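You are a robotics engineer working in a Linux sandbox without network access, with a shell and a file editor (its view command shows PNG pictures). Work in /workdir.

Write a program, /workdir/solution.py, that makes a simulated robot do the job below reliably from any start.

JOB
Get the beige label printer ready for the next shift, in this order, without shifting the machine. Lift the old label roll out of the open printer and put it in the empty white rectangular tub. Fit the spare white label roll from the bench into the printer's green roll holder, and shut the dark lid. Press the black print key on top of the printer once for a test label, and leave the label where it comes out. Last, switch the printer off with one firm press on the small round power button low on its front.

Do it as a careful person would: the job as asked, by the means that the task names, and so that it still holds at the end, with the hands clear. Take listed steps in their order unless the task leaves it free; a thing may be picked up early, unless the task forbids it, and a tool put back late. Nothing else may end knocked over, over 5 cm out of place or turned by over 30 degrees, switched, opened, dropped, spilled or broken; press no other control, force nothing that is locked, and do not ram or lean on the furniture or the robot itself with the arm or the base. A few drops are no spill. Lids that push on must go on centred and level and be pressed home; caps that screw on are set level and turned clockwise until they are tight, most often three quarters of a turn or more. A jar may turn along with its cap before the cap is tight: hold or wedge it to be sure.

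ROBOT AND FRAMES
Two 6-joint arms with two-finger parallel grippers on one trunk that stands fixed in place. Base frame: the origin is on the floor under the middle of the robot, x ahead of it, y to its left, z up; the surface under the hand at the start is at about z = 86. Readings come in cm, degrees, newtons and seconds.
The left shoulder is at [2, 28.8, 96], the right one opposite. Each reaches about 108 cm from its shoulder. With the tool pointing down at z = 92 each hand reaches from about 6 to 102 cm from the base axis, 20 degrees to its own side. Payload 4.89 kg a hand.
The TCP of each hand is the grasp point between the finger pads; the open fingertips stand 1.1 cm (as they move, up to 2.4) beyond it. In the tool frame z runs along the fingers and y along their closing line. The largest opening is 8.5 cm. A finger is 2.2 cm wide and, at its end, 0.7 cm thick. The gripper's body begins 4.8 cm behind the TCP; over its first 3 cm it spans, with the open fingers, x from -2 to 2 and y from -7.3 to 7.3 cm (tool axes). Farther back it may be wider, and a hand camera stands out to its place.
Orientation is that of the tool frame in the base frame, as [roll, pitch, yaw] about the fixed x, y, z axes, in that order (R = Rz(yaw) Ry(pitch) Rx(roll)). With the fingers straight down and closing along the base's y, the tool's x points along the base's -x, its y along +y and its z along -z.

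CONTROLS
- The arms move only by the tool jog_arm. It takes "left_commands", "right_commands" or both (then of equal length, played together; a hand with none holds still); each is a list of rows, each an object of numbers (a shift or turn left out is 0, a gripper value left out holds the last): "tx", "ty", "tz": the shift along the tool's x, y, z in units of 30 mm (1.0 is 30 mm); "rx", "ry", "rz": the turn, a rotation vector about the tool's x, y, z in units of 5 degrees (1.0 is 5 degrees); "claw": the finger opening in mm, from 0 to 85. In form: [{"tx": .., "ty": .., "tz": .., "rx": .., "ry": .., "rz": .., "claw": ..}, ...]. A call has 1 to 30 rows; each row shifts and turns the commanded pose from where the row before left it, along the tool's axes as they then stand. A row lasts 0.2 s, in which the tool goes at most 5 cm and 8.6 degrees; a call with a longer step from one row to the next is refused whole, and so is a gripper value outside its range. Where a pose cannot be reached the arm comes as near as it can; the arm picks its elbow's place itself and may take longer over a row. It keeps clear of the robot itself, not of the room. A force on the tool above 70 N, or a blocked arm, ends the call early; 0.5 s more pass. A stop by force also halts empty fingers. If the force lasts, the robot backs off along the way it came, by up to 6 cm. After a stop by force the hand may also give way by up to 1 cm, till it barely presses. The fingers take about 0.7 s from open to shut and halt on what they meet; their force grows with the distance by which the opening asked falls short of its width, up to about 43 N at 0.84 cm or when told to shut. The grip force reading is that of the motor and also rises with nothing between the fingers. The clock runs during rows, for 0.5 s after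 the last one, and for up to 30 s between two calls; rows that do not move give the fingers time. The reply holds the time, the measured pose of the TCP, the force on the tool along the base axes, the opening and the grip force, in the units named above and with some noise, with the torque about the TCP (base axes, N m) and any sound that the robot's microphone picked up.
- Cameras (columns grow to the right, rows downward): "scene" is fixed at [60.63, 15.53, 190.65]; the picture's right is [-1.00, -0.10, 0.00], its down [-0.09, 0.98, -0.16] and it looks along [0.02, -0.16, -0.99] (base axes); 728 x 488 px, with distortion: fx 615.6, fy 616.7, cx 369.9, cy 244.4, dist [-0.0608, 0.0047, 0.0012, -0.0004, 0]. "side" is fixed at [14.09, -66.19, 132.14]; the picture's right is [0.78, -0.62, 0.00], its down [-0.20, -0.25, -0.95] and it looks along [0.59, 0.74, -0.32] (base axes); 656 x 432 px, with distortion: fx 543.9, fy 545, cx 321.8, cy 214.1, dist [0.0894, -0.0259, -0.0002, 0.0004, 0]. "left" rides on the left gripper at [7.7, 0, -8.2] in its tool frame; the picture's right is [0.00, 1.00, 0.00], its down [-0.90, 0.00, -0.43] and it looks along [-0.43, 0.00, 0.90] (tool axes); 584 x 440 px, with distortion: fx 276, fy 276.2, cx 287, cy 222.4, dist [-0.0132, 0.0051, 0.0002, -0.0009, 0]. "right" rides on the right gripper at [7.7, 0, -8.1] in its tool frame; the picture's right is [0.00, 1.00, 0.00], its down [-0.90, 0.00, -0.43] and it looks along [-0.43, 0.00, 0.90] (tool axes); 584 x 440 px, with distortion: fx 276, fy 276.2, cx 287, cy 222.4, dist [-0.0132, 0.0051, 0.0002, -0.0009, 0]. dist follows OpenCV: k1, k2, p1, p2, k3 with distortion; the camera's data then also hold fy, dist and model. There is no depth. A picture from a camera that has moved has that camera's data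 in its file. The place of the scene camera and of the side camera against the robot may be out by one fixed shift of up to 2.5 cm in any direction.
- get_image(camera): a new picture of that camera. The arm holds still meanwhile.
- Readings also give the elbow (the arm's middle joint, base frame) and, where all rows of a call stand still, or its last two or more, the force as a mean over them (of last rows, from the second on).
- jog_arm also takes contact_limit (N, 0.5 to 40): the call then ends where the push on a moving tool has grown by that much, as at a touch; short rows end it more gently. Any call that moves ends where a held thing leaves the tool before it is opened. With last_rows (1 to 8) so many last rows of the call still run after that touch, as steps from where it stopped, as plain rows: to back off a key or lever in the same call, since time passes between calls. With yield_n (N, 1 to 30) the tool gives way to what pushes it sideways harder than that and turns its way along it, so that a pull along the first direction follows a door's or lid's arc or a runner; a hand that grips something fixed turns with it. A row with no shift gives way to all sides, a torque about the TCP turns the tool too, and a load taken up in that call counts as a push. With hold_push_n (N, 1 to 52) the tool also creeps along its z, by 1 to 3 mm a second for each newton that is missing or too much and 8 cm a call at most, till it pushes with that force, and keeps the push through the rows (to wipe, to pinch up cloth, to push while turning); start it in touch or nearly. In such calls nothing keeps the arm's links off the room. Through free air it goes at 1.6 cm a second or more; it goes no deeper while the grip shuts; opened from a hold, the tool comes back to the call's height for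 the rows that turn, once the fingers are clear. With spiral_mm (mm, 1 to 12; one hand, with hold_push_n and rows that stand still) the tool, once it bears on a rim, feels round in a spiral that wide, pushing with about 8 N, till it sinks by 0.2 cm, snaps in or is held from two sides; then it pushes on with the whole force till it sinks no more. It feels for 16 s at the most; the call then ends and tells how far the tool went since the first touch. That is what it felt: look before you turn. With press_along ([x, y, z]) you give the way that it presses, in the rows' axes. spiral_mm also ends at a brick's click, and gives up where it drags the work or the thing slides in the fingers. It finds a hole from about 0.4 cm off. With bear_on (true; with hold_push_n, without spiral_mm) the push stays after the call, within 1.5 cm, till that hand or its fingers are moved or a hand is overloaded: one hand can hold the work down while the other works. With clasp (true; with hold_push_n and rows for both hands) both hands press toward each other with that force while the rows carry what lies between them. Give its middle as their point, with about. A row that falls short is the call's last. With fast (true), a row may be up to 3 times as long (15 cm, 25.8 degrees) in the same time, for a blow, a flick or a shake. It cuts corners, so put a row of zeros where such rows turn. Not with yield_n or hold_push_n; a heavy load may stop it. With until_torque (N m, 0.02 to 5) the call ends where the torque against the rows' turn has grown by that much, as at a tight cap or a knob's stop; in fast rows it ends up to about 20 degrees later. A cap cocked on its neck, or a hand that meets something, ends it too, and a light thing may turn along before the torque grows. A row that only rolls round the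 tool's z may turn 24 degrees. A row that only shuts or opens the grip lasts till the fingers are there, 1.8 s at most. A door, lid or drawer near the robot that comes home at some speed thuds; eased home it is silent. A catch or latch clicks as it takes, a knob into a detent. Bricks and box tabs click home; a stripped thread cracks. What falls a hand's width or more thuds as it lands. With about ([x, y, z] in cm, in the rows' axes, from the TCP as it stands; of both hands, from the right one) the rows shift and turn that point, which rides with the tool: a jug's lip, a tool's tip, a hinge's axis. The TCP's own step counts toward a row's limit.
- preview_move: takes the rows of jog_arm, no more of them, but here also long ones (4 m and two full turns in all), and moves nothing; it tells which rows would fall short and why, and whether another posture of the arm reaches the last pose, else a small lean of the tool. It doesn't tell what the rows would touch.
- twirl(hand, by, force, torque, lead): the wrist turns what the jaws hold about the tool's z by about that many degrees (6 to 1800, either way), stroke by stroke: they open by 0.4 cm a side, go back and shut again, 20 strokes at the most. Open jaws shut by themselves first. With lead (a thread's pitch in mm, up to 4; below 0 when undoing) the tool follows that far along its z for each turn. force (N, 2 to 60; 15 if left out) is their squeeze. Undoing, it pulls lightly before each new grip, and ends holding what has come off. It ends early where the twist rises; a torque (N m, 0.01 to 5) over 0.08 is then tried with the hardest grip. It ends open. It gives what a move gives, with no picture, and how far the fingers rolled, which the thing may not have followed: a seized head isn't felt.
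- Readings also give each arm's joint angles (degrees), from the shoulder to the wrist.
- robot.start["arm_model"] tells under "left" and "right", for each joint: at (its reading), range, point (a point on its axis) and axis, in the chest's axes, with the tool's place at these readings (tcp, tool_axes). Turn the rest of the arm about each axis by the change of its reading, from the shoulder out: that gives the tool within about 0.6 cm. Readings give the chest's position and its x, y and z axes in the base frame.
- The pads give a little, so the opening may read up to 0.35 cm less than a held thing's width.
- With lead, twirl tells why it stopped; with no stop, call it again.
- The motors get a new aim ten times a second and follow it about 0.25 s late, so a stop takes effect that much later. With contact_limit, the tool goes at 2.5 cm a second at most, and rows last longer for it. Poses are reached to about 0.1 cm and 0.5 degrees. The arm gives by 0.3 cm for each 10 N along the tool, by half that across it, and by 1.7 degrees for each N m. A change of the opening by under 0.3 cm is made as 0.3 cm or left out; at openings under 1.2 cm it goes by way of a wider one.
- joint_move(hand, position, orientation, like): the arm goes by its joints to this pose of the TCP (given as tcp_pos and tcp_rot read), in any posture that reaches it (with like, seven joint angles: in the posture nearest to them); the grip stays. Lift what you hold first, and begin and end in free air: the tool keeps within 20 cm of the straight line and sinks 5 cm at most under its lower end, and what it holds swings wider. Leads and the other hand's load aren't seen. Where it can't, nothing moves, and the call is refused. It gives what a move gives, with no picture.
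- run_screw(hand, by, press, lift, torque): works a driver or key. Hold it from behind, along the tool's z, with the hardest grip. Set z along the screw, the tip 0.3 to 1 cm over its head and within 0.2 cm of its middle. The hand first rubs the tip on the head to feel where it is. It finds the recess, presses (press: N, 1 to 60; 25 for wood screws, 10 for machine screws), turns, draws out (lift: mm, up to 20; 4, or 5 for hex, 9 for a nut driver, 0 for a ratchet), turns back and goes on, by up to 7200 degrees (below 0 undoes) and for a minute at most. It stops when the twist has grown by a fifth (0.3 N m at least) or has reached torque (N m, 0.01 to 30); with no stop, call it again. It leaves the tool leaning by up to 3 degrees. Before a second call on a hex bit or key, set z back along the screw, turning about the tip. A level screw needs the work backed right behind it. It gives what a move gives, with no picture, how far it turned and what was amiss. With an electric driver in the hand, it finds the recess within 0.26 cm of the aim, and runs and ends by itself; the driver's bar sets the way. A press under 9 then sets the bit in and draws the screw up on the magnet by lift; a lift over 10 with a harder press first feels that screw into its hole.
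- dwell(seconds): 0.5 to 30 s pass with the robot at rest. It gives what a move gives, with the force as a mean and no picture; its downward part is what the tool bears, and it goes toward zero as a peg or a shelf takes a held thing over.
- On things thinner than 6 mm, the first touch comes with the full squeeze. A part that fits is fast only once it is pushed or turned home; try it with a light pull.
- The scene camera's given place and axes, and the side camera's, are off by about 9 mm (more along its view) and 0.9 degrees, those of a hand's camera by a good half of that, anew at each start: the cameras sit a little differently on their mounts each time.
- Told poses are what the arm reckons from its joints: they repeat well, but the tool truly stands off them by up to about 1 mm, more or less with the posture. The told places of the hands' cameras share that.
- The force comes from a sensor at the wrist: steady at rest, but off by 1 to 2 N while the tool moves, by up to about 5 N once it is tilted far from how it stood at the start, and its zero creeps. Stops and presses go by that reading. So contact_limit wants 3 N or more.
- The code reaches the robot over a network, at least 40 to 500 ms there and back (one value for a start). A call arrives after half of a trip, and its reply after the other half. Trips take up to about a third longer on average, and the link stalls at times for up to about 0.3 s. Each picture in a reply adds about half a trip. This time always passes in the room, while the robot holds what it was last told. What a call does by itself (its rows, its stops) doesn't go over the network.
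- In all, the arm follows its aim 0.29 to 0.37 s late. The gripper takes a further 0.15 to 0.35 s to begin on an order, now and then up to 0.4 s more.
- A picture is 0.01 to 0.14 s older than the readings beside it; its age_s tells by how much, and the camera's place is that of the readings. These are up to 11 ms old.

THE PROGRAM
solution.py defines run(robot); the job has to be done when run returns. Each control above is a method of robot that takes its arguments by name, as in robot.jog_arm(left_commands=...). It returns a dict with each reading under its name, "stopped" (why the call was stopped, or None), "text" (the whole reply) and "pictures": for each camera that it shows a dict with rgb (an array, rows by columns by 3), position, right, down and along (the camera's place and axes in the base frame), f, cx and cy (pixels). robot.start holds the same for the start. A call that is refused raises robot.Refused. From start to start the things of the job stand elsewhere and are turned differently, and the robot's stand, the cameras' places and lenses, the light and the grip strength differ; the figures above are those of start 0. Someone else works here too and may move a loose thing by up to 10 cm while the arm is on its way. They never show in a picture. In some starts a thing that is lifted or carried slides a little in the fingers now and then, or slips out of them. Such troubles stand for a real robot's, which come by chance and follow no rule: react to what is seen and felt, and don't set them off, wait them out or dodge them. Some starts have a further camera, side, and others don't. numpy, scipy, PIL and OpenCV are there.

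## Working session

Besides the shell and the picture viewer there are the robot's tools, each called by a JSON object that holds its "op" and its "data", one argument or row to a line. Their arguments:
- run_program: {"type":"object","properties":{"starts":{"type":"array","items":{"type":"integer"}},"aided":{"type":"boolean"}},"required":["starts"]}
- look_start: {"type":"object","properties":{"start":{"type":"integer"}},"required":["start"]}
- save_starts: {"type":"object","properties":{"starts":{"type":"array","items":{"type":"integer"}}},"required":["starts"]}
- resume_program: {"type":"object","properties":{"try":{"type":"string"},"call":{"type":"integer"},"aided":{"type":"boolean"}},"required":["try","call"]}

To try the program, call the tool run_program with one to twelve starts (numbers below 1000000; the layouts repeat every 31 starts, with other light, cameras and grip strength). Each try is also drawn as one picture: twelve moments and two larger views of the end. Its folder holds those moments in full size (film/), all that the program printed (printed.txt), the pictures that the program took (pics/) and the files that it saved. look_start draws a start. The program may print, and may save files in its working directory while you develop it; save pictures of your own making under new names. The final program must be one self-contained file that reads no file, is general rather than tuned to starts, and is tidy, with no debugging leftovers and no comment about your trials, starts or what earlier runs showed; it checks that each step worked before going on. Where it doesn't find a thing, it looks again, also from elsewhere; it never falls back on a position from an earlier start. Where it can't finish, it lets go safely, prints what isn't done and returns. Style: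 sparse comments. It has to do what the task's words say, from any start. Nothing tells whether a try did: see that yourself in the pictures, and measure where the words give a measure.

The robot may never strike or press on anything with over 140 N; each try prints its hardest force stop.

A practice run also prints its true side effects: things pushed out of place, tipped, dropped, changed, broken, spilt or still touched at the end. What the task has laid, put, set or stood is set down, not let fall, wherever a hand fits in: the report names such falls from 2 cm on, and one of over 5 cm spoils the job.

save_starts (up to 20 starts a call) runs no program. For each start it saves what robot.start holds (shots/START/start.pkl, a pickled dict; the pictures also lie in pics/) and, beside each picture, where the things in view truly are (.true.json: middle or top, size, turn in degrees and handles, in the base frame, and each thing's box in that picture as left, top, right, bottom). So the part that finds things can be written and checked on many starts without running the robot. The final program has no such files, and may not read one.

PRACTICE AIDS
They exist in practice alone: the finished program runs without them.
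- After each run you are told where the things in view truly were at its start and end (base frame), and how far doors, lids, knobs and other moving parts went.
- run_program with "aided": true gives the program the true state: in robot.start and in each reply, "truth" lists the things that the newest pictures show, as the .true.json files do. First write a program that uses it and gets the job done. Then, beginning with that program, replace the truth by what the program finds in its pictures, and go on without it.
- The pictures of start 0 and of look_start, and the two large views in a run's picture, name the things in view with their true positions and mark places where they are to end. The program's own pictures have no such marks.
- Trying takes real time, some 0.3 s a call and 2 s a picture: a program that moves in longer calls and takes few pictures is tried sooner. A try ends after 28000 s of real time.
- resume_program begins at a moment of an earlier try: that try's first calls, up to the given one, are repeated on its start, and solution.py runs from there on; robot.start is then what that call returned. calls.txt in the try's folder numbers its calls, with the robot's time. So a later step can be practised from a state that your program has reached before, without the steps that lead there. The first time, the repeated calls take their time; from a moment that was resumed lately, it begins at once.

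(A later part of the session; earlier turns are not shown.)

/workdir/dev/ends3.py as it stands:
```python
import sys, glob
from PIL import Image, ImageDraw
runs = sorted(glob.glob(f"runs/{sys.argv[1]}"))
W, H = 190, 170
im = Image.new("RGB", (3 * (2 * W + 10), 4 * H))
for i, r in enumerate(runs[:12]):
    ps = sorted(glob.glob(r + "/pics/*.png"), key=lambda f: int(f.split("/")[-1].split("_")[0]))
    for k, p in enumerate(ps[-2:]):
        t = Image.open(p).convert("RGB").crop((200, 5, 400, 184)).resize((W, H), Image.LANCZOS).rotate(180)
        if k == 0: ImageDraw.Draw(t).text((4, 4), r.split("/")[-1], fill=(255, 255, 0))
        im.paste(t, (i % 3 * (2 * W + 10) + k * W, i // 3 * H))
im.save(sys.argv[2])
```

```bash
cd /workdir && sed -n 420,790p solution.py
```

```text
            if all(apart(peak, spot) > 2.5 for spot, _ in spots):
                spots.append((np.r_[peak[:2], bench_z + 6], view))
    found, rise = [], float(len(views) > 1)
    freedom, reaches = np.array([1, 1, rise, 0.25, 0.25, 0.25]), (0.9, 0.7, 0.5, 0.35, 0.25, 0.17, 0.12, 0.1, 0.1)
    for spot, view in spots:
        ray = (spot - view.origin) / (spot - view.origin)[2]
        centres = spot + ray * (rise * 9 * random.random((1500, 1)) ** 2 - 2.5)
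        rolls = np.c_[centres + random.normal(size=centres.shape) * (1.3, 1.3, 0), random.normal(size=centres.shape)]
        found.append(fit_roll(views, rolls, freedom, reaches))
    for pose in [f.pose for f in ranked(found)[:2]] + likely:
        found.append(fit_roll(views, pose[None], freedom * 1.5, reaches[3:] + reaches[-2:]))
    return ranked(found)


def may_be_in_things(views, points):
    """Which points lie in front of something other than the bench in every view."""
    pixels = [view.project(points) for view in views]
    return np.all([view.shows(p) & (view.read("cool", p, 2) > 0.7) for view, p in zip(views, pixels)], axis=0)


def bare_place(view, near):
    """A point of the bench with room round it, not far from `near`, and how much room."""
    pitch = 0.5
    x, y = np.meshgrid(np.arange(-16, 16, pitch), np.arange(-20, 20, pitch), indexing="ij")
    points = near + np.stack([x, y, 0 * x], -1)
    pixels = view.project(points)
    bare = view.shows(pixels) & (view.read("cool", pixels, 2) + view.read("yellow", pixels, 2) < 0.5)
    room = cv2.distanceTransform(np.pad(bare, 1).astype(np.uint8), cv2.DIST_L2, 5)[1:-1, 1:-1] * pitch
    best = np.unravel_index(np.argmax(np.minimum(room, 9.0) - 0.1 * np.hypot(x, y)), room.shape)
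    return points[best], room[best]


# ---------------------------------------------------------------- the hand cameras' mounting error

def bench_matches(pictures, bench_z):
    """For pairs of pictures, the pixels that show the same specks of the bench."""
    sift = cv2.SIFT_create(1500, contrastThreshold=0.015)
    features = []
    for picture in pictures:
        grey = cv2.cvtColor(picture["rgb"][:int(picture["cy"]) + 15], cv2.COLOR_RGB2GRAY)
        points, descriptors = sift.detectAndCompute(grey, None)
        if len(points) > 20:
            features.append((picture, np.array([p.pt for p in points]) - 0.25, descriptors))
    pairs = []
    for (a, a_points, a_marks), (b, b_points, b_marks) in itertools.combinations(features, 2):
        candidates = cv2.BFMatcher().knnMatch(a_marks, b_marks, k=2)
        matches = [best for best, second in candidates if best.distance < 0.8 * second.distance]
        in_a, in_b = a_points[[m.queryIdx for m in matches]], b_points[[m.trainIdx for m in matches]]
        near = np.flatnonzero(norm(Camera(a).on_plane(in_a, bench_z) - Camera(b).on_plane(in_b, bench_z), axis=1) < 4)
        if len(near) >= 12:
            keep = near[::max(1, len(near) // 120)]
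            pairs.append((a, in_a[keep], b, in_b[keep]))
    return pairs


def finger_outline(view, pose, axes, width):
    tip, gap = 1.1, width / 2
    lines = [((1.1, gap + 0.55, tip - 0.1), (1.1, gap + 0.15, tip - 0.1)),
             ((0.8, gap, tip), (-0.8, gap, tip)), ((-1.1, gap, tip - 0.4), (-1.1, gap, tip - 3.0))]
    return [curve("dim", view.project(pose[:3] + np.linspace(*line, 12) * (1, side, 1) @ axes.T),
                  view.project(pose[:3] + axes @ (0.3, side * (gap + 0.6), 0.0)))
            for line in lines for side in (-1, 1)]


def tool_pose(picture):
    """The tool's position and axes when a hand camera took a picture."""
    camera = Camera(picture)
    axes = camera.axes @ CAMERA_AXES.T
    return camera.origin - axes @ CAMERA, axes


def calibrate(pictures, bench_z, width):
    """A hand camera's `fix` followed by the bench's height, or None.

    The open fingers, close to the lens, give its shift; the bench's grain in several views gives the rest.
    """
    pairs = bench_matches(pictures, bench_z)
    if len(pairs) < len(pictures):
        return None

    def misses(values, fix, free):
        fix = fix.copy()
        fix[free] = values
        return np.concatenate([(Camera(b, fix).project(Camera(a, fix).on_plane(in_a, fix[6])) - in_b).ravel()
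                               for a, in_a, b, in_b in pairs])

    fix, free = np.r_[np.zeros(6), bench_z], list(range(7))
    for tolerance in (5.0, 1.5, 0.6):
        fix = least_squares(misses, fix, loss="cauchy", f_scale=tolerance, args=(fix, free)).x
    position, axes = tool_pose(pictures[0])
    brightest, free = dict(pictures[0], rgb=np.max([picture["rgb"] for picture in pictures], axis=0)), [3, 4, 5, 6]
    for reaches in ((0.5, 0.2, 0.08), (0.15, 0.06), (0.05,)):
        view = View(brightest, (0, 0), fix)
        steps = view.axes.T * [[1], [1], [2]]
        seen = fit([view], lambda v, pose: finger_outline(v, pose, axes, width), position, steps, reaches).pose
        fix[:3] -= (seen - position) @ view.axes
        solution = least_squares(misses, fix[free], loss="cauchy", f_scale=0.6, args=(fix, free))
        fix[free] = solution.x
    return fix if np.median(np.abs(solution.fun)) < 1.2 else None


# ---------------------------------------------------------------- the arms
# A tool pose is a pair (position, axes); a path is a list of tool poses.

def tool(yaw=0.0, tilt=0.0, roll=0.0):
    """Axes of a tool whose fingers lean by `tilt` from straight down toward the heading `yaw`."""
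    return turn("yz", [-tilt, yaw]) @ np.diag([-1.0, 1.0, -1.0]) @ turn("z", roll)


def fingertip(width):
    """How far the fingertips stand beyond the TCP at an opening."""
    return np.interp(width, (0, 3, 6.2, 7.6, 8.5), (2.4, 2.3, 1.85, 1.45, 1.1))


def touching(point, direction, axes):
    """The TCP at which shut fingers that move along `direction` first touch a point."""
    corners = rectangle((0, 0, fingertip(0)), 1.1, 0.7) @ axes.T
    lead = corners @ direction
    return point - corners[lead > lead.max() - 0.02].mean(0)


def viewpoint(point, axes, distance):
    """The TCP at which the hand's camera has a point above the fingers in its picture."""
    return point[:3] - axes @ (CAMERA + distance * np.array([-0.2, 0.0, 0.98]))


def gripper_points(width):
    """Points that fill the fingers and outline the wrist, its connector and the camera, in the tool frame."""
    depth, u, v = np.meshgrid(np.arange(0, 10, 0.4), np.linspace(-1, 1, 7), np.linspace(0, 1, 5))
    half_x = np.interp(depth, (3.3, 4.7), (1.1, 2.0))
    thickness = np.interp(depth, (0, 3.3, 4.7, 8.4), (0.7, 1.4, 3.05, max(3.05, 6.4 - width / 2)))
    finger = np.stack([u * half_x, width / 2 + v * thickness, fingertip(width) - depth], -1).reshape(-1, 3)
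    wrist = [circle((0, 0, -z), np.interp(z, (8, 14), (3.8, 5.0)), 32) for z in np.arange(8, 26, 0.8)]
    camera = [circle(CAMERA + (0, 0, z), 2.4) for z in (0, -1.2, -2.4)]
    connector = [rectangle((-5.5, 0, -z), 1.0, half_y) for z in np.arange(10, 15) for half_y in (0.7, 2.1)]
    return np.concatenate([finger, finger * (1, -1, 1), *wrist, *connector, *camera])


def between(start, path, step, spin_step):
    """The poses along a path, at most a step apart, from its start on."""
    poses = [start]
    for (first, axes), (last, last_axes) in zip([start, *path], path):
        spin = Rotation.from_matrix(axes.T @ last_axes).as_rotvec(degrees=True)
        count = int(np.ceil(max(norm(last - first) / step, norm(spin) / spin_step) - 1e-6))
        poses += [(first + (last - first) * part, axes @ Rotation.from_rotvec(spin * part, degrees=True).as_matrix())
                  for part in np.linspace(0, 1, count + 1)[1:]]
    return poses


def rows_along(start, path, step, spin_step=8.0):
    poses, rows = between(start, path, step, spin_step), []
    for (first, axes), (last, last_axes) in zip(poses, poses[1:]):
        values = np.r_[(last - first) @ axes / 3, Rotation.from_matrix(axes.T @ last_axes).as_rotvec(degrees=True) / 5]
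        rows.append(dict(zip(("tx", "ty", "tz", "rx", "ry", "rz"), values.tolist())))
    return rows


STILL = {"tx": 0.0}


class Hand:
    """One arm with its gripper and camera. `load` tells how a held roll lies in the tool frame."""

    def __init__(self, robot, name, readings):
        self.robot, self.name, self.readings = robot, name, readings
        self.shoulder = np.array(robot.start["arm_model"][name]["point"][0])
        self.side = np.sign(self.shoulder[1])
        self.other = self.fix = self.wood = self.load = None

    @property
    def pose(self):
        return np.array(self.readings[self.name + "_tcp_pos"]), turn("xyz", self.readings[self.name + "_tcp_rot"])

    @property
    def width(self):
        return self.readings[self.name + "_gripper_width"]

    def awkwardness(self, position, axes):
        heading = np.degrees(np.arctan2(*(position[:2] - self.shoulder[:2])[::-1]))
        lean = np.degrees(np.arccos(np.clip(axes[:, 2] @ tool(heading, 10)[:, 2], -1, 1)))
        return lean + 0.15 * np.degrees(Rotation.from_matrix(axes.T @ tool(heading)).magnitude())

    def reaches(self, *path):
        """Whether the arm can follow a path, and ends well away from the other hand."""
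        if min(apart(point, self.other.pose[0]) for point in np.linspace(self.shoulder, path[-1][0], 20)) < 28:
            return False
        rows = rows_along(self.pose, path, 60.0, 90.0) or [STILL]
        return "fall short" not in self.robot.preview_move(**{self.name + "_commands": rows})["text"]

    def play(self, rows, **options):
        for i in range(0, len(rows), 30):
            reply = self.robot.jog_arm(**{self.name + "_commands": rows[i:i + 30]}, **options)
            self.readings.update(reply)
            if self.load and (self.width < self.load.width - 0.7 or "left the tool" in str(reply["stopped"])):
                self.load = None
                raise Slip("the roll slipped out of the fingers")
            if reply["stopped"] and "contact_limit" not in options:
                raise Halt(f"the {self.name} arm ran into something")
            if reply["stopped"] or "short" in reply["text"]:
                break
        return bool(reply["stopped"])

    def move(self, *path, step=3.0, **options):
        """Follows a path through free air, cutting a corner that is just out of reach."""
        for _ in range(3):
            if self.play(rows_along(self.pose, path, step) + [STILL], **options):
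                raise Trouble(f"the {self.name} hand met something")
            misses = [norm(self.pose[0] - position) for position, _ in path]
            if misses[-1] < 0.15:
                return
            passed = max((i + 1 for i, miss in enumerate(misses) if miss < 4), default=0)
            path = path[passed:] or path[-1:]
        if misses[-1] > 1.5:
            raise OutOfReach(f"the {self.name} hand did not get there")

    def shift(self, offset, **options):
        self.move((self.pose[0] + offset, self.pose[1]), **options)

    def feel(self, position, step, limit):
        """Moves toward a position and tells whether a touch ended the move."""
        rows = rows_along(self.pose, [(position, self.pose[1])], step)
        return self.play(rows + [STILL], contact_limit=limit)

    def grip(self, width):
        self.load = None
        self.play([{"claw": 10.0 * width}])
        self.play([STILL])

    def picture(self):
        return self.robot.get_image(camera=self.name)["pictures"][self.name]

    def look(self, aim=None):
        """A view with the fingers and their load blanked out."""
        view = View(self.picture(), self.wood, self.fix, aim)
        position, axes = self.pose
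        tip, gap = fingertip(self.width), self.width / 2
        finger = np.r_[rectangle((0, gap + 0.6, tip), 1.2, 0.45), rectangle((0, gap + 0.9, tip - 4), 1.2, 0.7)]
        link = np.r_[rectangle((0, gap + 1.2, tip - 3.8), 1.5, 1.0), rectangle((0, 4.6, -6), 2.0, 3.2)]
        for part, side in itertools.product((finger, link, rectangle((0, 3, -6), 3, 5)), (-1, 1)):
            view.hide(position + part * (1, side, 1) @ axes.T)
        if self.load:
            roll = np.r_[position + axes @ self.load.centre, axes @ self.load.axes[:, 1]]
            view.hide(rims(roll, ROLL_RADIUS + 0.2))
        return view


# ---------------------------------------------------------------- ways to hold a roll

def roll_in_fingers(tilt):
    """Where a roll lies in the tool frame when the fingertips stay clear of the holder's side plates."""
    height = 1.45 + 1.1 * np.sin(np.radians(abs(tilt)))
    return np.array([0.0, 0.0, fingertip(ROLL_WIDTH)]) - height * UP @ tool(0, tilt)


def grasps(roll):
    """Pairs of tool axes and load: by the roll's two faces, or round its middle."""
    yaw, lean = np.degrees(np.arctan2(-roll[3], roll[4])), np.degrees(np.arcsin(np.clip(roll[5], -1, 1)))
    frame = turn("xz", [lean, yaw])
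    spins = range(0, 360, 20) if abs(lean) > 80 else range(-24, 25, 6)
    for flip in (0, 180):
        for tilt in (-20, -10, 0, 10, 17, 24, 30):
            yield frame @ tool(flip, tilt), Load(roll_in_fingers(tilt), tool(0, tilt).T, ROLL_WIDTH)
        for spin, tilt in itertools.product(spins, range(-65, 36, 10)):
            axes, own = frame @ turn("y", spin) @ tool(flip + 90, tilt), tool(90, tilt).T
            for along, aside in itertools.product((0.0, -1.2, 1.2, -2.2, 2.2), (0.0, -0.25, 0.25)):
                yield axes, Load(np.array([0, aside, 0.4]) + along * own[:, 1], own, 2 * ROLL_RADIUS)


def approach(axes):
    """The steepest way up that open fingers can take without brushing what lies between them."""
    way = UP - axes[2, 1] * axes[:, 1]
    return way / norm(way)


# ---------------------------------------------------------------- the job

def known(*poses):
    return [pose for pose in poses if pose is not None]


class Job:
    def __init__(self, robot):
        self.robot, self.readings = robot, dict(robot.start)
        self.left, self.right = (Hand(robot, name, self.readings) for name in ("left", "right"))
        self.left.other, self.right.other = self.right, self.left
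        self.bench_z = NOMINAL_BENCH_Z
        self.printer = self.tub = self.old = self.spare = self.last_place = None
        self.lid_start, self.failed_grasps = LID_OPEN + 10, []

    # ---- getting about

    def clearance(self, points, position, axes):
        """How far points that ride with the tool stay from the bench, the tub and the printer with its lid open."""
        points = position + points @ axes.T
        if self.printer is None:
            return points[:, 2].min() - (self.bench_z + OVER_LID - 4.0)
        own = local(self.printer, points)
        lid = (-LID_LENGTH - 0.5, BODY[0, 1], 0), (0, BODY[1, 1], LID_THICKNESS)
        distances = [own[:, 2], np.maximum(box_distance(own, *BODY), -box_distance(own, *BAY)),
                     box_distance(np.c_[own[:, 0], np.abs(own[:, 1]), own[:, 2]], *SIDE_PLATE),
                     box_distance(own, *PLATEN), box_distance(own, SHELF - (1.2, 3.75, 1.0), SHELF + (1.2, 3.75, 0.2)),
                     box_distance((own - HINGE) @ turn("y", LID_OPEN), *lid)]
        if self.tub is not None:
            own = local(self.tub, points)
            distances.append(np.maximum(box_distance(own, *TUB), -box_distance(own, *TUB_HOLLOW)))
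        return np.min(distances)

    def over_bay(self, position):
        return self.printer is not None and box_distance(local(self.printer, position)[:2], *BAY[:, :2]) < 0

    def in_front(self, point, x):
        """The point, drawn forward to at most x in the printer's frame."""
        return point - max(local(self.printer, point)[0] - x, 0) * turn("z", self.printer[3])[:, 0]

    def above(self, points, position, axes):
        """The pose at travelling height over a pose, drawn forward where the open lid overhangs it."""
        height = OVER_LID if self.printer is None else TRAVEL_HEIGHT
        top = np.r_[position[:2], max(position[2], self.bench_z + height)]
        if self.printer is None or top[2] < position[2] + 0.5:
            return top, axes
        tops = [top - shift * turn("z", self.printer[3])[:, 0] for shift in range(5)]
        return max(tops, key=lambda point: min(self.clearance(points, point, axes), 0.7)), axes

    def travel(self, hand, position, axes):
        """Up, across and down again; a roll leaves the bay over its side wall rather than over the keys."""
        points = gripper_points(hand.width)
        start, goal = self.above(points, *hand.pose), self.above(points, position, axes)
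        way = [start, goal]
        if hand.load and self.over_bay(start[0]) and not self.over_bay(position):
            beside = local(self.printer, start[0])[0], 9.0 * hand.side, TRAVEL_HEIGHT
            way.insert(1, (place(self.printer, beside), start[1]))
        passed = between(start, way, 2, 10)[1:] or way
        if self.printer is not None and min(self.clearance(points, *pose) for pose in passed) < 0.3:
            way = [start, *[(self.in_front(point, -13), turned) for point, turned in (start, goal)], goal]
        hand.move(*way, (position, axes), step=2.0 if hand.load else 3.5)

    def park(self, hand):
        position = np.array([36.0, 42.0 * hand.side, self.bench_z + 30])
        if norm(hand.pose[0] - position) > 1:
            self.travel(hand, position, tool())

    def clear_away(self, hand):
        if hand.load:
            self.lay_aside(hand)
        self.park(hand)

    # ---- looking

    def calibrate_cameras(self):
        hands = self.left, self.right
        for x in (56.0, 50.0, 62.0):
            pictures = {hand: [] for hand in hands}
            for yaw, tilt, aside in ((0, -10, 0), (40, 8, -7), (0, 32, -9), (0, 32, 9), (-40, 8, 7)):
                axes = tool(yaw, tilt)
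                positions = [viewpoint(np.array([x, y + aside, self.bench_z]), axes, 30) for y in (14, -22)]
                rows = [rows_along(hand.pose, [(position, axes)], 3.5) for hand, position in zip(hands, positions)]
                left, right = (part + [STILL] * (max(map(len, rows)) + 2 - len(part)) for part in rows)
                self.readings.update(self.robot.jog_arm(left_commands=left[:30], right_commands=right[:30]))
                for hand in hands:
                    pictures[hand].append(hand.picture())
            for hand in hands:
                hand.wood = np.median([bench_colour(p["rgb"][:int(p["cy"])]) for p in pictures[hand]], axis=0)
                if hand.fix is None:
                    hand.fix = calibrate(pictures[hand], self.bench_z, hand.width)
            if all(hand.fix is not None for hand in hands):
                self.bench_z = np.mean([hand.fix[6] for hand in hands])
                return
        raise Halt("the hand cameras could not be calibrated")

    def look_at(self, hand, point, distance, yaw=0.0, leans=(0,)):
        """Views of a point, one for each sideways lean of the hand; none if it is out of reach."""
```

```bash
cd /workdir && sed -n 790,1143p solution.py
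```

```text
        """Views of a point, one for each sideways lean of the hand; none if it is out of reach."""
        views, points = [], gripper_points(hand.width)
        for lean in leans:
            for farther, tilt in itertools.product((0, 7, 14), (5, 11, 18, 30, 42)):
                axes = turn("xz", [lean, yaw]) @ tool(0, tilt)
                position = viewpoint(point, axes, distance + farther)
                position[2] = max(position[2], self.bench_z + TRAVEL_HEIGHT)
                if self.clearance(points, position, axes) > 1.5 and hand.reaches((position, axes)):
                    self.travel(hand, position, axes)
                    views.append(hand.look(point))
                    break
            else:
                return []
        return views

    def hints(self, finder, pictures):
        found = [f for name in ("scene", "side") if name in pictures
                 for f in finder([View(pictures[name], bench_colour(pictures[name]["rgb"]))])[:2]]
        return [f.pose for f in found if f.score > HINT_SCORE]

    def places_to_look(self, hand, finder, guesses):
        yield from guesses or self.hints(finder, self.robot.start["pictures"])
        if not hand.load:
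            self.park(hand)
        yield from self.hints(finder, self.robot.get_image(camera="scene")["pictures"])
        for x, y in itertools.product((55, 78), (28, 5, -18, -40)):
            yield np.array([x, y, self.bench_z, 0.0])

    def seek(self, name, hand, finder, least_score, guesses, look, places=None):
        """A thing's pose from close by: at a guess, where the fixed cameras suggest, or anywhere on the bench."""
        for spot in itertools.islice(self.places_to_look(hand, finder, guesses), places):
            for _ in range(3):
                views = look(spot)
                found = [f for f in finder(views) if f.score > least_score] if views else []
                if not found:
                    break
                if apart(found[0].pose, spot) < 4:
                    return found[0].pose, views
                spot = found[0].pose
        raise OutOfReach(f"the {name} is not to be seen")

    def seek_printer(self, hand, places=None):
        def finder(views):
            return find_printer(views[0], self.bench_z, known(self.printer))

        def look(spot):
            return self.look_at(hand, place(spot, (-6.5, 0, DISPLAY[2])), 20, spot[3])

        self.printer, views = self.seek("printer", hand, finder, PRINTER_SCORE, known(self.printer), look, places)
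        return views[0]

    def follow_printer(self, hand):
        """Renews the printer's pose, unless a dropped roll hides its panel."""
        with suppress(OutOfReach):
            self.seek_printer(hand, places=1)

    def seek_tub(self, hand):
        def finder(views):
            return [f for f in find_tub(views[0], self.bench_z, known(self.tub))
                    if box_distance(local(self.printer, f.pose)[:2], *BODY[:, :2]) > 2]

        def look(spot):
            return self.look_at(hand, spot[:3] + (3.0 if hand.load else 0.0, 0.0, 2.0), 26)

        self.tub, _ = self.seek("tub", hand, finder, TUB_SCORE, known(self.tub), look)

    def seek_roll(self, hand, guess, other):
        """A roll's pose and the views of it; `other` is where the second roll was last seen."""
        def finder(views):
            return [f for f in find_rolls(views, self.bench_z, [self.seat()])
                    if apart(f.pose, other) > 11 and (len(views) == 1 or self.could_rest(f.pose))]

        def look(spot):
            height = np.clip(spot[2] - self.bench_z, 5, 9)
            return self.look_at(hand, np.r_[spot[:2], self.bench_z + height], 23, leans=(-20, 20))

        roll, views = self.seek("roll", hand, finder, ROLL_SCORE, known(self.last_place, guess), look)
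        self.last_place = None
        if self.seated(roll):
            roll = self.seat()
        elif abs(roll[5]) < 0.12 and roll[2] < self.bench_z + ROLL_RADIUS + 0.6:
            roll = np.r_[roll[:2], self.bench_z + ROLL_RADIUS, unit(roll[3:5]), 0.0]
        return roll, views

    def could_rest(self, roll):
        """Whether a roll would be borne by the bench, the printer or the tub."""
        lying, upright = abs(roll[5]) < 0.25, abs(roll[5]) > 0.95
        on_bench = (lying or upright) and roll[2] < self.bench_z + ROLL_RADIUS + 1.2
        by_printer = box_distance(local(self.printer, roll), *BODY) < 5.5
        return on_bench or by_printer or (self.tub is not None and apart(roll, self.tub) < 12)

    def seat(self):
        return np.r_[place(self.printer, HOLDER), turn("z", self.printer[3])[:, 1]]

    def seated(self, roll):
        return norm(roll[:3] - self.seat()[:3]) < 1.0 and abs(roll[3:] @ self.seat()[3:]) > 0.98

    def in_tub(self, roll):
        own = local(self.tub, roll)
        return (np.abs(own[:2]) < TUB[1, :2] - 2.5).all() and own[2] < ROLL_RADIUS + 1.3

    # ---- handling a roll

    def choose(self, hand, centre, options, doubtful=lambda points, position, axes: False):
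        """The handiest of the pairs (axes, load) that is clear of things and in reach with a roll at `centre`."""
        def rank(option):
            axes, load = option
            round_middle = 40 + 10 * norm(load.centre) + 60 * (abs(load.axes[2, 1]) > 0.85)
            return hand.awkwardness(centre, axes) + (0 if load.width == ROLL_WIDTH else round_middle)

        options = sorted((option for option in options if option[0][2, 2] < -0.55), key=rank)
        points, too_far = {width: gripper_points(opening) for width, opening in OPENINGS.items()}, []
        for choosy, margin, (axes, load) in itertools.product((True, False), (0.4, 0.05), options):
            position, parts = centre - axes @ load.centre, points[load.width]
            if any(axes[:, 2] @ way > 0.999 for way in too_far) or self.clearance(parts, position, axes) < margin:
                continue
            hover = position + HOVER * approach(axes), axes
            top = self.above(parts, *hover)
            if min(self.clearance(parts, *pose) for pose in (hover, top)) < margin:
                continue
            if choosy and doubtful(parts, position, axes):
                continue
            if hand.reaches(top, hover, (position, axes)):
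                return position, axes, load
            too_far.append(axes[:, 2])
        if too_far:
            raise OutOfReach(f"the {hand.name} hand cannot reach")
        return None

    def nudge(self, hand, roll):
        """Pushes a roll, as low as the fingers can get, toward the middle of the bay or away from the printer."""
        offset = (self.seat()[:3] - roll[:3]) * (1, 1, 0)
        if self.over_bay(roll):
            way = turn("z", self.printer[3])[:, 0]
            way, stroke = way * np.copysign(1, offset @ way), min(abs(offset @ way) + 1.2, 3.5)
        else:
            way, stroke = -unit(offset), 3.5
        axes, points, edge = tool(self.printer[3], 20, 90), gripper_points(0), rims(roll)
        for point in sorted(edge[edge[:, 2] > roll[2]], key=lambda p: p @ way):
            start = touching(point - 0.3 * UP, way, axes) - 0.5 * way
            if min(self.clearance(points, start + distance * way, axes) for distance in (0, stroke)) > 0.25:
                break
        else:
            return
        if not hand.reaches((start + 4 * UP, axes), (start + stroke * way, axes)):
            raise OutOfReach(f"the {hand.name} hand cannot reach")
        hand.grip(0)
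        self.travel(hand, start + 4 * UP, axes)
        hand.feel(start, 0.3, 3)
        hand.feel(hand.pose[0] + stroke * way, 0.2, 5)
        hand.shift(4 * UP - way)

    def grasp_for(self, hand, roll, views):
        """Avoids grasps that failed before, and places where the views show other things than the known ones."""
        def doubtful(points, position, axes):
            points = position + points @ axes.T
            low = points[points[:, 2] < self.bench_z + 9]
            failed = any(apart(roll, spot) < 1 and abs(axes[:, 1] @ way) > 0.95 for spot, way in self.failed_grasps)
            return failed or may_be_in_things(views, low).sum() > 3

        for view in views:
            view.hide(rims(roll, ROLL_RADIUS + 0.3))
            view.hide(place(self.printer, box_corners(BODY[0] - 0.5, BODY[1] + 0.5)))
            view.hide(place(self.tub, box_corners(TUB[0] - 0.5, TUB[1] + 0.5)))
        return self.choose(hand, roll[:3], grasps(roll), doubtful)

    def pick(self, hand, roll, views):
        chosen = self.grasp_for(hand, roll, views)
        if chosen is None:
            self.nudge(hand, roll)
            raise Trouble("the fingers had no room round the roll")
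        position, axes, load = chosen
        start = position + HOVER * approach(axes)
        hand.grip(OPENINGS[load.width])
        self.travel(hand, start, axes)
        if not self.over_bay(roll):
            seen = fit_roll([hand.look()], roll[None], np.array([1, 1, 0, 0, 0, 0]), (0.6, 0.35, 0.2, 0.1))
            if seen.score < 0.6 * ROLL_SCORE or apart(seen.pose, roll) > 0.7:
                self.failed_grasps.append((roll, axes[:, 1]))
                raise Trouble("the roll is not where it was")
        if not hand.feel(position, 0.5, 6):
            hand.grip(0)
        if abs(hand.width - load.width) > 0.45:
            hand.grip(OPENINGS[load.width])
            hand.move((start, axes), step=1.0)
            self.failed_grasps.append((roll, axes[:, 1]))
            raise Trouble("the fingers did not close on the roll")
        hand.load = load
        hand.shift(3 * approach(axes), step=0.5, contact_limit=9)

    def set_down(self, hand, floor, yaws):
        """Lays the held roll on a point by touch, with its axis across one of the yaws, or else stands it there."""
        load, centre = hand.load, floor + ROLL_RADIUS * UP
        lying = [turn("yz", [spin, yaw]) for yaw in yaws for spin in range(-28, 29, 7)]
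        chosen = self.choose(hand, centre, [(frame @ load.axes.T, load) for frame in lying])
        if chosen is None:
            standing = [turn("xz", [lean, yaw]) for yaw in yaws for lean in (-90, 90)]
            chosen = self.choose(hand, floor + ROLL_WIDTH / 2 * UP, [(frame @ load.axes.T, load) for frame in standing])
        if chosen is None:
            raise Trouble("there is no room to set the roll down")
        position, axes, _ = chosen
        self.travel(hand, position + (HOVER + 1.5) * UP, axes)
        if not hand.feel(position + 0.7 * UP, 0.4, 6):
            hand.feel(position - 1.0 * UP, 0.1, 4)
        if hand.pose[0][2] > position[2] + 2.2:
            hand.shift(2 * UP, step=1.0)
            raise Trouble("the roll met something on its way down")
        hand.grip(OPENINGS[load.width])
        hand.shift(HOVER * approach(axes), step=1.0)
        self.last_place = centre

    def lay_aside(self, hand):
        """Lays the held roll on bare bench in front of the printer."""
        near = place(self.printer, (-25, 0, 0))
        for view in self.look_at(hand, near + (5, 0, 0), 30):
            spot, room = bare_place(view, near)
            if room > 5.5:
                return self.set_down(hand, spot, (0, 180))
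        raise Trouble("there is no room on the bench")

    # ---- the steps; each can be begun again from where it went wrong

    def survey(self, hand):
        self.seek_printer(hand)
        self.old = self.seat()
        self.spare, _ = self.seek_roll(hand, None, self.old)

    def remove_old_roll(self, hand):
        if not hand.load:
            self.seek_tub(hand)
            self.follow_printer(hand)
            self.old, views = self.seek_roll(hand, self.old, self.spare)
            self.pick(hand, self.old, views)
        self.seek_tub(hand)
        self.set_down(hand, self.tub[:3] + TUB_HOLLOW[0, 2] * UP, self.tub[3] + np.arange(0, 360, 90))
        self.old, _ = self.seek_roll(hand, None, self.spare)
        self.seek_tub(hand)
        if not self.in_tub(self.old):
            raise Trouble("the old roll does not lie in the tub")

    def fit_spare_roll(self, hand):
        if hand.load:
            self.lay_aside(hand)
        self.follow_printer(hand)
        self.spare, views = self.seek_roll(hand, self.spare, self.old)
        self.pick(hand, self.spare, views)
        if hand.load.width != ROLL_WIDTH:
            raise Trouble("the roll has to be taken again by its faces")
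        self.set_down(hand, self.seat()[:3] - ROLL_RADIUS * UP, self.printer[3] + np.array([0, 180]))
        self.spare, _ = self.seek_roll(hand, None, self.old)
        if not self.seated(self.spare):
            raise Trouble("the spare roll does not sit in the holder")

    def shut_lid(self, hand):
        hand.grip(0)
        self.seek_printer(hand)
        axes = tool(self.printer[3], 40)
        angles = np.arange(self.lid_start, 15, -4)
        edge = [HINGE + turn("y", angle) @ (-LID_LENGTH, 0, LID_THICKNESS) for angle in angles]
        arc = [(point - axes @ (1.1, 0, 0.4), axes) for point in place(self.printer, edge)]
        over = arc[0][0] + 4.5 * UP, axes
        if not hand.reaches(over, arc[0]):
            raise OutOfReach(f"the {hand.name} hand cannot reach behind the lid")
        self.travel(hand, *over)
        self.lid_start = min(self.lid_start + 12, 112)
        hand.move(*arc, step=1.2, contact_limit=12)
        shut = touching(place(self.printer, HINGE + (-13, 0, LID_THICKNESS)), -UP, axes)
        touched = hand.feel(shut + 0.6 * UP, 0.4, 8) or hand.feel(shut - 0.6 * UP, 0.1, 6)
        height = hand.pose[0][2] - shut[2]
        hand.shift(3 * UP)
        if not touched or abs(height) > 0.5 or not lid_covers_bay(self.seek_printer(hand), self.printer):
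            raise Trouble("the lid did not come down")

    def press(self, hand, position, direction):
        """One brisk stroke onto a key and straight off again."""
        axes = hand.pose[1]
        hand.move((position - 0.7 * direction, axes), contact_limit=6)
        stroke = rows_along(hand.pose, [(position + 0.85 * direction, axes)], 0.15)
        back = rows_along((position, axes), [(position - 1.2 * direction, axes)], 0.4)
        hand.play(stroke + back, contact_limit=4, last_rows=len(back))
        self.readings.update(self.robot.dwell(seconds=2))

    def print_label(self, hand):
        hand.grip(0)
        if label_is_out(self.seek_printer(hand), self.printer):
            return
        axes = tool(self.printer[3], 12)
        front_of_key = place(self.printer, PRINT_KEY - (0.55, 0, 0))  # keeps the fingers off the lid's edge
        position = touching(front_of_key, -UP, axes)
        self.travel(hand, position + 2 * UP, axes)
        self.press(hand, position, -UP)
        if not label_is_out(self.seek_printer(hand), self.printer):
            raise Trouble("no test label came out")

    def switch_off(self, hand):
        hand.grip(0)
        if not display_is_lit(self.seek_printer(hand), self.printer):
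            return
        frame = turn("z", self.printer[3])
        axes = tool(self.printer[3] + 20, 45, 130)
        position = touching(place(self.printer, POWER_KEY), frame[:, 0], axes)
        way = [(position + frame @ offset, axes) for offset in ((-9, -2, 12), (-5, -1, 1), (-1.2, 0, 0))]
        self.travel(hand, *way[0])
        try:
            hand.move(*way[1:], contact_limit=6)
            self.press(hand, position, frame[:, 0])
        finally:
            hand.move(*way[1::-1])
        if display_is_lit(self.seek_printer(hand), self.printer):
            raise Trouble("the display is still lit")

    def do(self, step, hand, attempts):
        """Repeats a step until it has worked, and tells whether it did."""
        for _ in range(attempts):
            try:
                self.clear_away(hand.other)
                step(hand)
                return True
            except (Trouble, self.robot.Refused) as trouble:
                print(f"Trouble: {trouble}.")
                if isinstance(trouble, Slip):
                    self.last_place = hand.pose[0]
                    hand.grip(OPENINGS[ROLL_WIDTH])
                if isinstance(trouble, OutOfReach):
                    hand = hand.other
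        return False

    def withdraw(self):
        for hand in sorted((self.left, self.right), key=lambda h: -h.pose[0][0]):
            with suppress(Trouble, Halt, self.robot.Refused):
                self.clear_away(hand)
            with suppress(Trouble, Halt, self.robot.Refused):
                if hand.load:
                    hand.feel(np.r_[hand.pose[0][:2], self.bench_z], 0.4, 5)
                    hand.grip(8.5)
                self.park(hand)


def run(robot):
    job = Job(robot)
    steps = [("find the printer and the spare roll", job.survey, job.left, 4),
             ("put the old roll in the tub", job.remove_old_roll, job.right, 10),
             ("fit the spare roll", job.fit_spare_roll, job.left, 10),
             ("shut the lid", job.shut_lid, job.left, 4),
             ("print a test label", job.print_label, job.left, 3),
             ("switch the printer off", job.switch_off, job.left, 3)]
    try:
        job.calibrate_cameras()
        while steps and job.do(*steps[0][1:]):
            steps.pop(0)
    except Exception as reason:
        print(f"Stopped: {reason}.")
    job.withdraw()
    print("Not done: " + "; ".join(step[0] for step in steps) if steps else "The printer is ready and switched off.")
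```

```bash
cd /workdir && python3 dev/ends3.py '050_*' /tmp/e2.png; for d in runs/050_*; do echo $d $(cat $d/printed.txt | tr '\n' '|'); done; ls runs/050_start157; grep -il "click" runs/050_start157/* 2>/dev/null
```

```text
runs/050_start155 The printer is ready and switched off.|
runs/050_start156 The printer is ready and switched off.|
runs/050_start157 Trouble: the roll slipped out of the fingers.|Trouble: the roll slipped out of the fingers.|The printer is ready and switched off.|
runs/050_start158 The printer is ready and switched off.|
runs/050_start159 The printer is ready and switched off.|
runs/050_start160 The printer is ready and switched off.|
runs/050_start161 The printer is ready and switched off.|
runs/050_start162 Trouble: the roll slipped out of the fingers.|The printer is ready and switched off.|
runs/050_start163 The printer is ready and switched off.|
runs/050_start164 The printer is ready and switched off.|
runs/050_start165 The printer is ready and switched off.|
runs/050_start166 The printer is ready and switched off.|
calls.txt
film
film.png
pics
printed.txt
solution.py
```

View /tmp/e2.png

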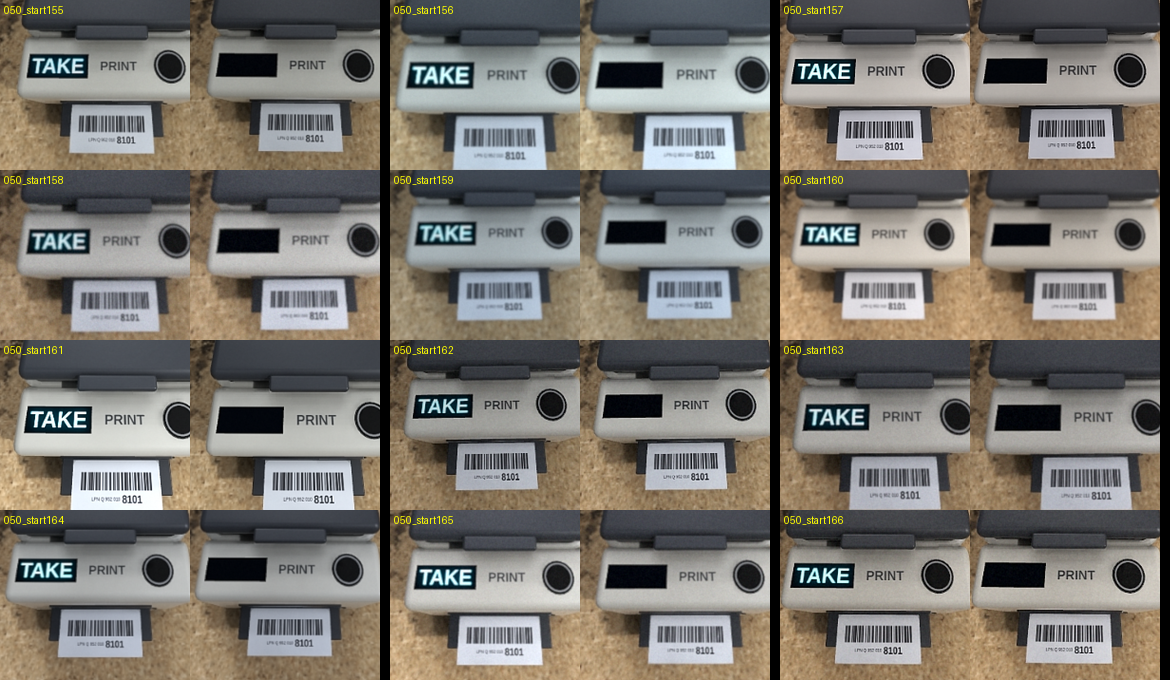

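View /workdir/runs/050_start157/film.png

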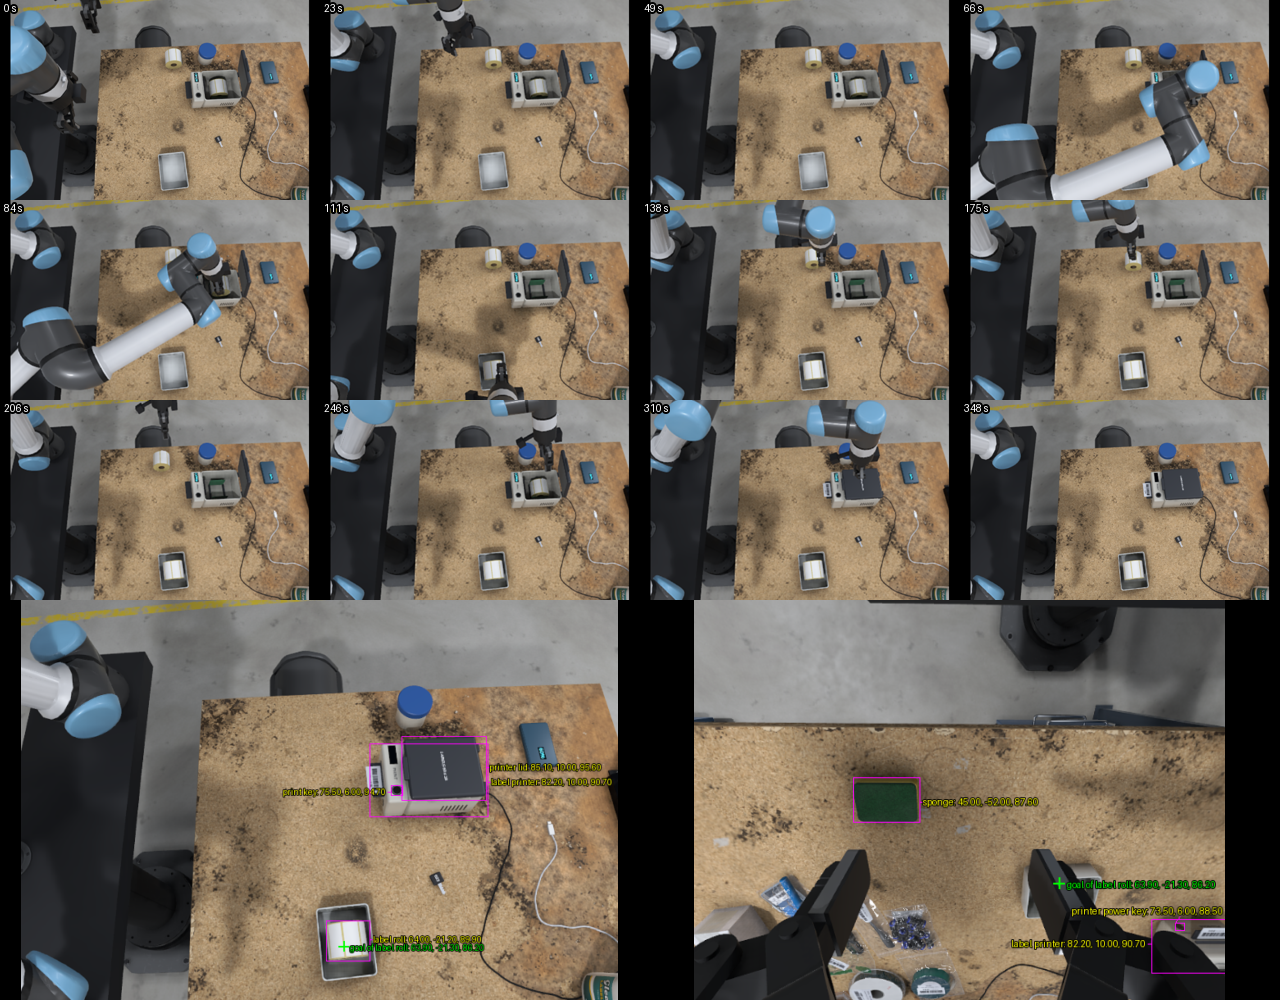

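View /workdir/runs/050_start162/film.png

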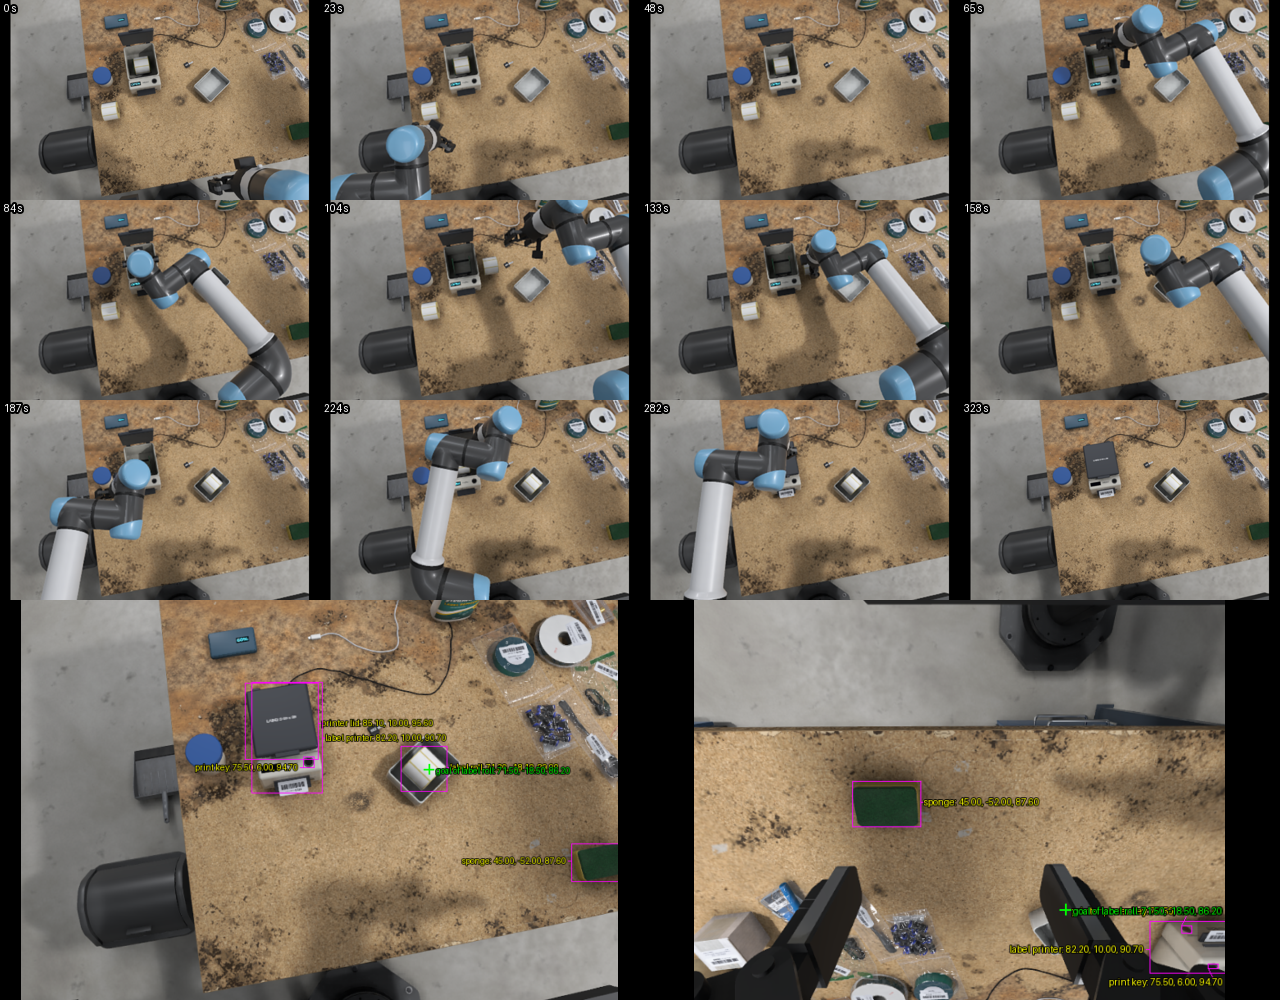

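```bash
cd /workdir && ls runs/050_start157/pics | grep png | tr '\n' ' '; echo; sed -n 135,170p runs/050_start157/calls.txt | cut -c1-170; diff solution.py runs/050_start157/solution.py && echo same-solution
```

```text
000_left.png 000_right.png 000_scene.png 000_side.png 002_left.png 003_right.png 006_left.png 007_right.png 009_left.png 010_right.png 013_left.png 014_right.png 016_left.png 017_right.png 023_left.png 027_left.png 031_left.png 036_right.png 042_right.png 049_right.png 053_right.png 070_right.png 082_right.png 086_right.png 089_right.png 094_left.png 099_left.png 102_left.png 108_left.png 121_left.png 125_left.png 128_left.png 134_left.png 146_left.png 150_left.png 153_left.png 157_left.png 160_left.png 165_left.png 183_left.png 188_left.png 195_left.png 205_left.png 210_left.png 219_left.png 225_left.png 235_left.png 
135 213.6 s jog_arm
136 214.6 s jog_arm
137 216.9 s jog_arm
138 217.1 s get_image
139 220.7 s jog_arm
140 223.1 s jog_arm
141 224.1 s jog_arm
142 226.3 s jog_arm
143 226.5 s preview_move
144 231.8 s jog_arm
145 233.1 s jog_arm
146 237.6 s jog_arm
147 239.0 s jog_arm
148 240.5 s jog_arm
149 241.6 s jog_arm
150 243.8 s jog_arm
151 244.0 s preview_move
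152 246.1 s jog_arm
153 246.2 s get_image
154 246.5 s preview_move
155 248.8 s jog_arm
156 249.9 s jog_arm
157 251.3 s jog_arm
158 251.4 s get_image
159 257.2 s jog_arm
160 258.5 s jog_arm
161 258.6 s preview_move
162 260.3 s jog_arm
163 261.5 s jog_arm
164 261.7 s get_image
165 263.3 s preview_move
166 267.4 s jog_arm
167 277.9 s jog_arm
168 280.1 s jog_arm
169 283.4 s jog_arm
170 284.6 s jog_arm
same-solution
```

```bash
cd /workdir && python3 - <<'E'
from PIL import Image
d='runs/050_start157/pics/'
ims=[Image.open(d+n).convert('RGB') for n in ('160_left.png','165_left.png','183_left.png','188_left.png')]
o=Image.new('RGB',(584*2,440*2))
for i,m in enumerate(ims): o.paste(m,(i%2*584,i//2*440))
o.save('/tmp/s157.png')
E
```

```text
(no output)
```

View /tmp/s157.png

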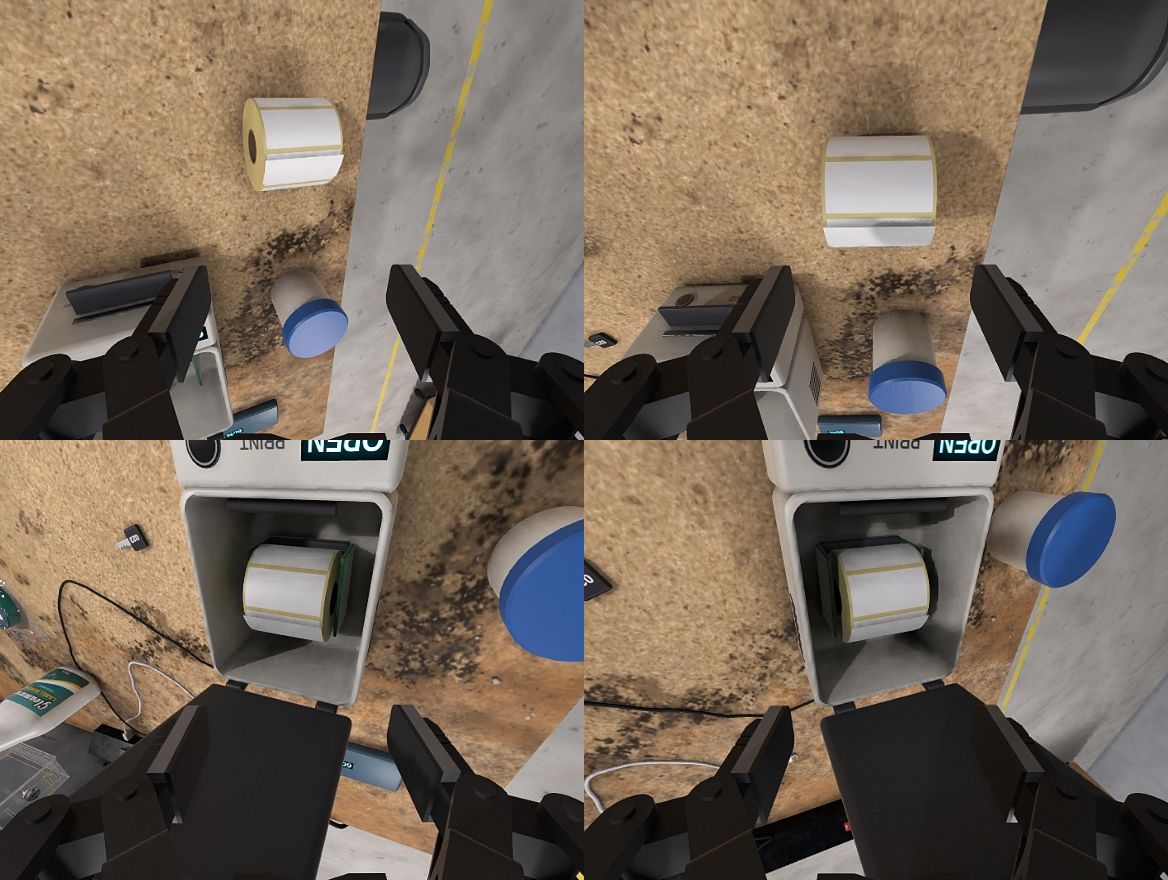

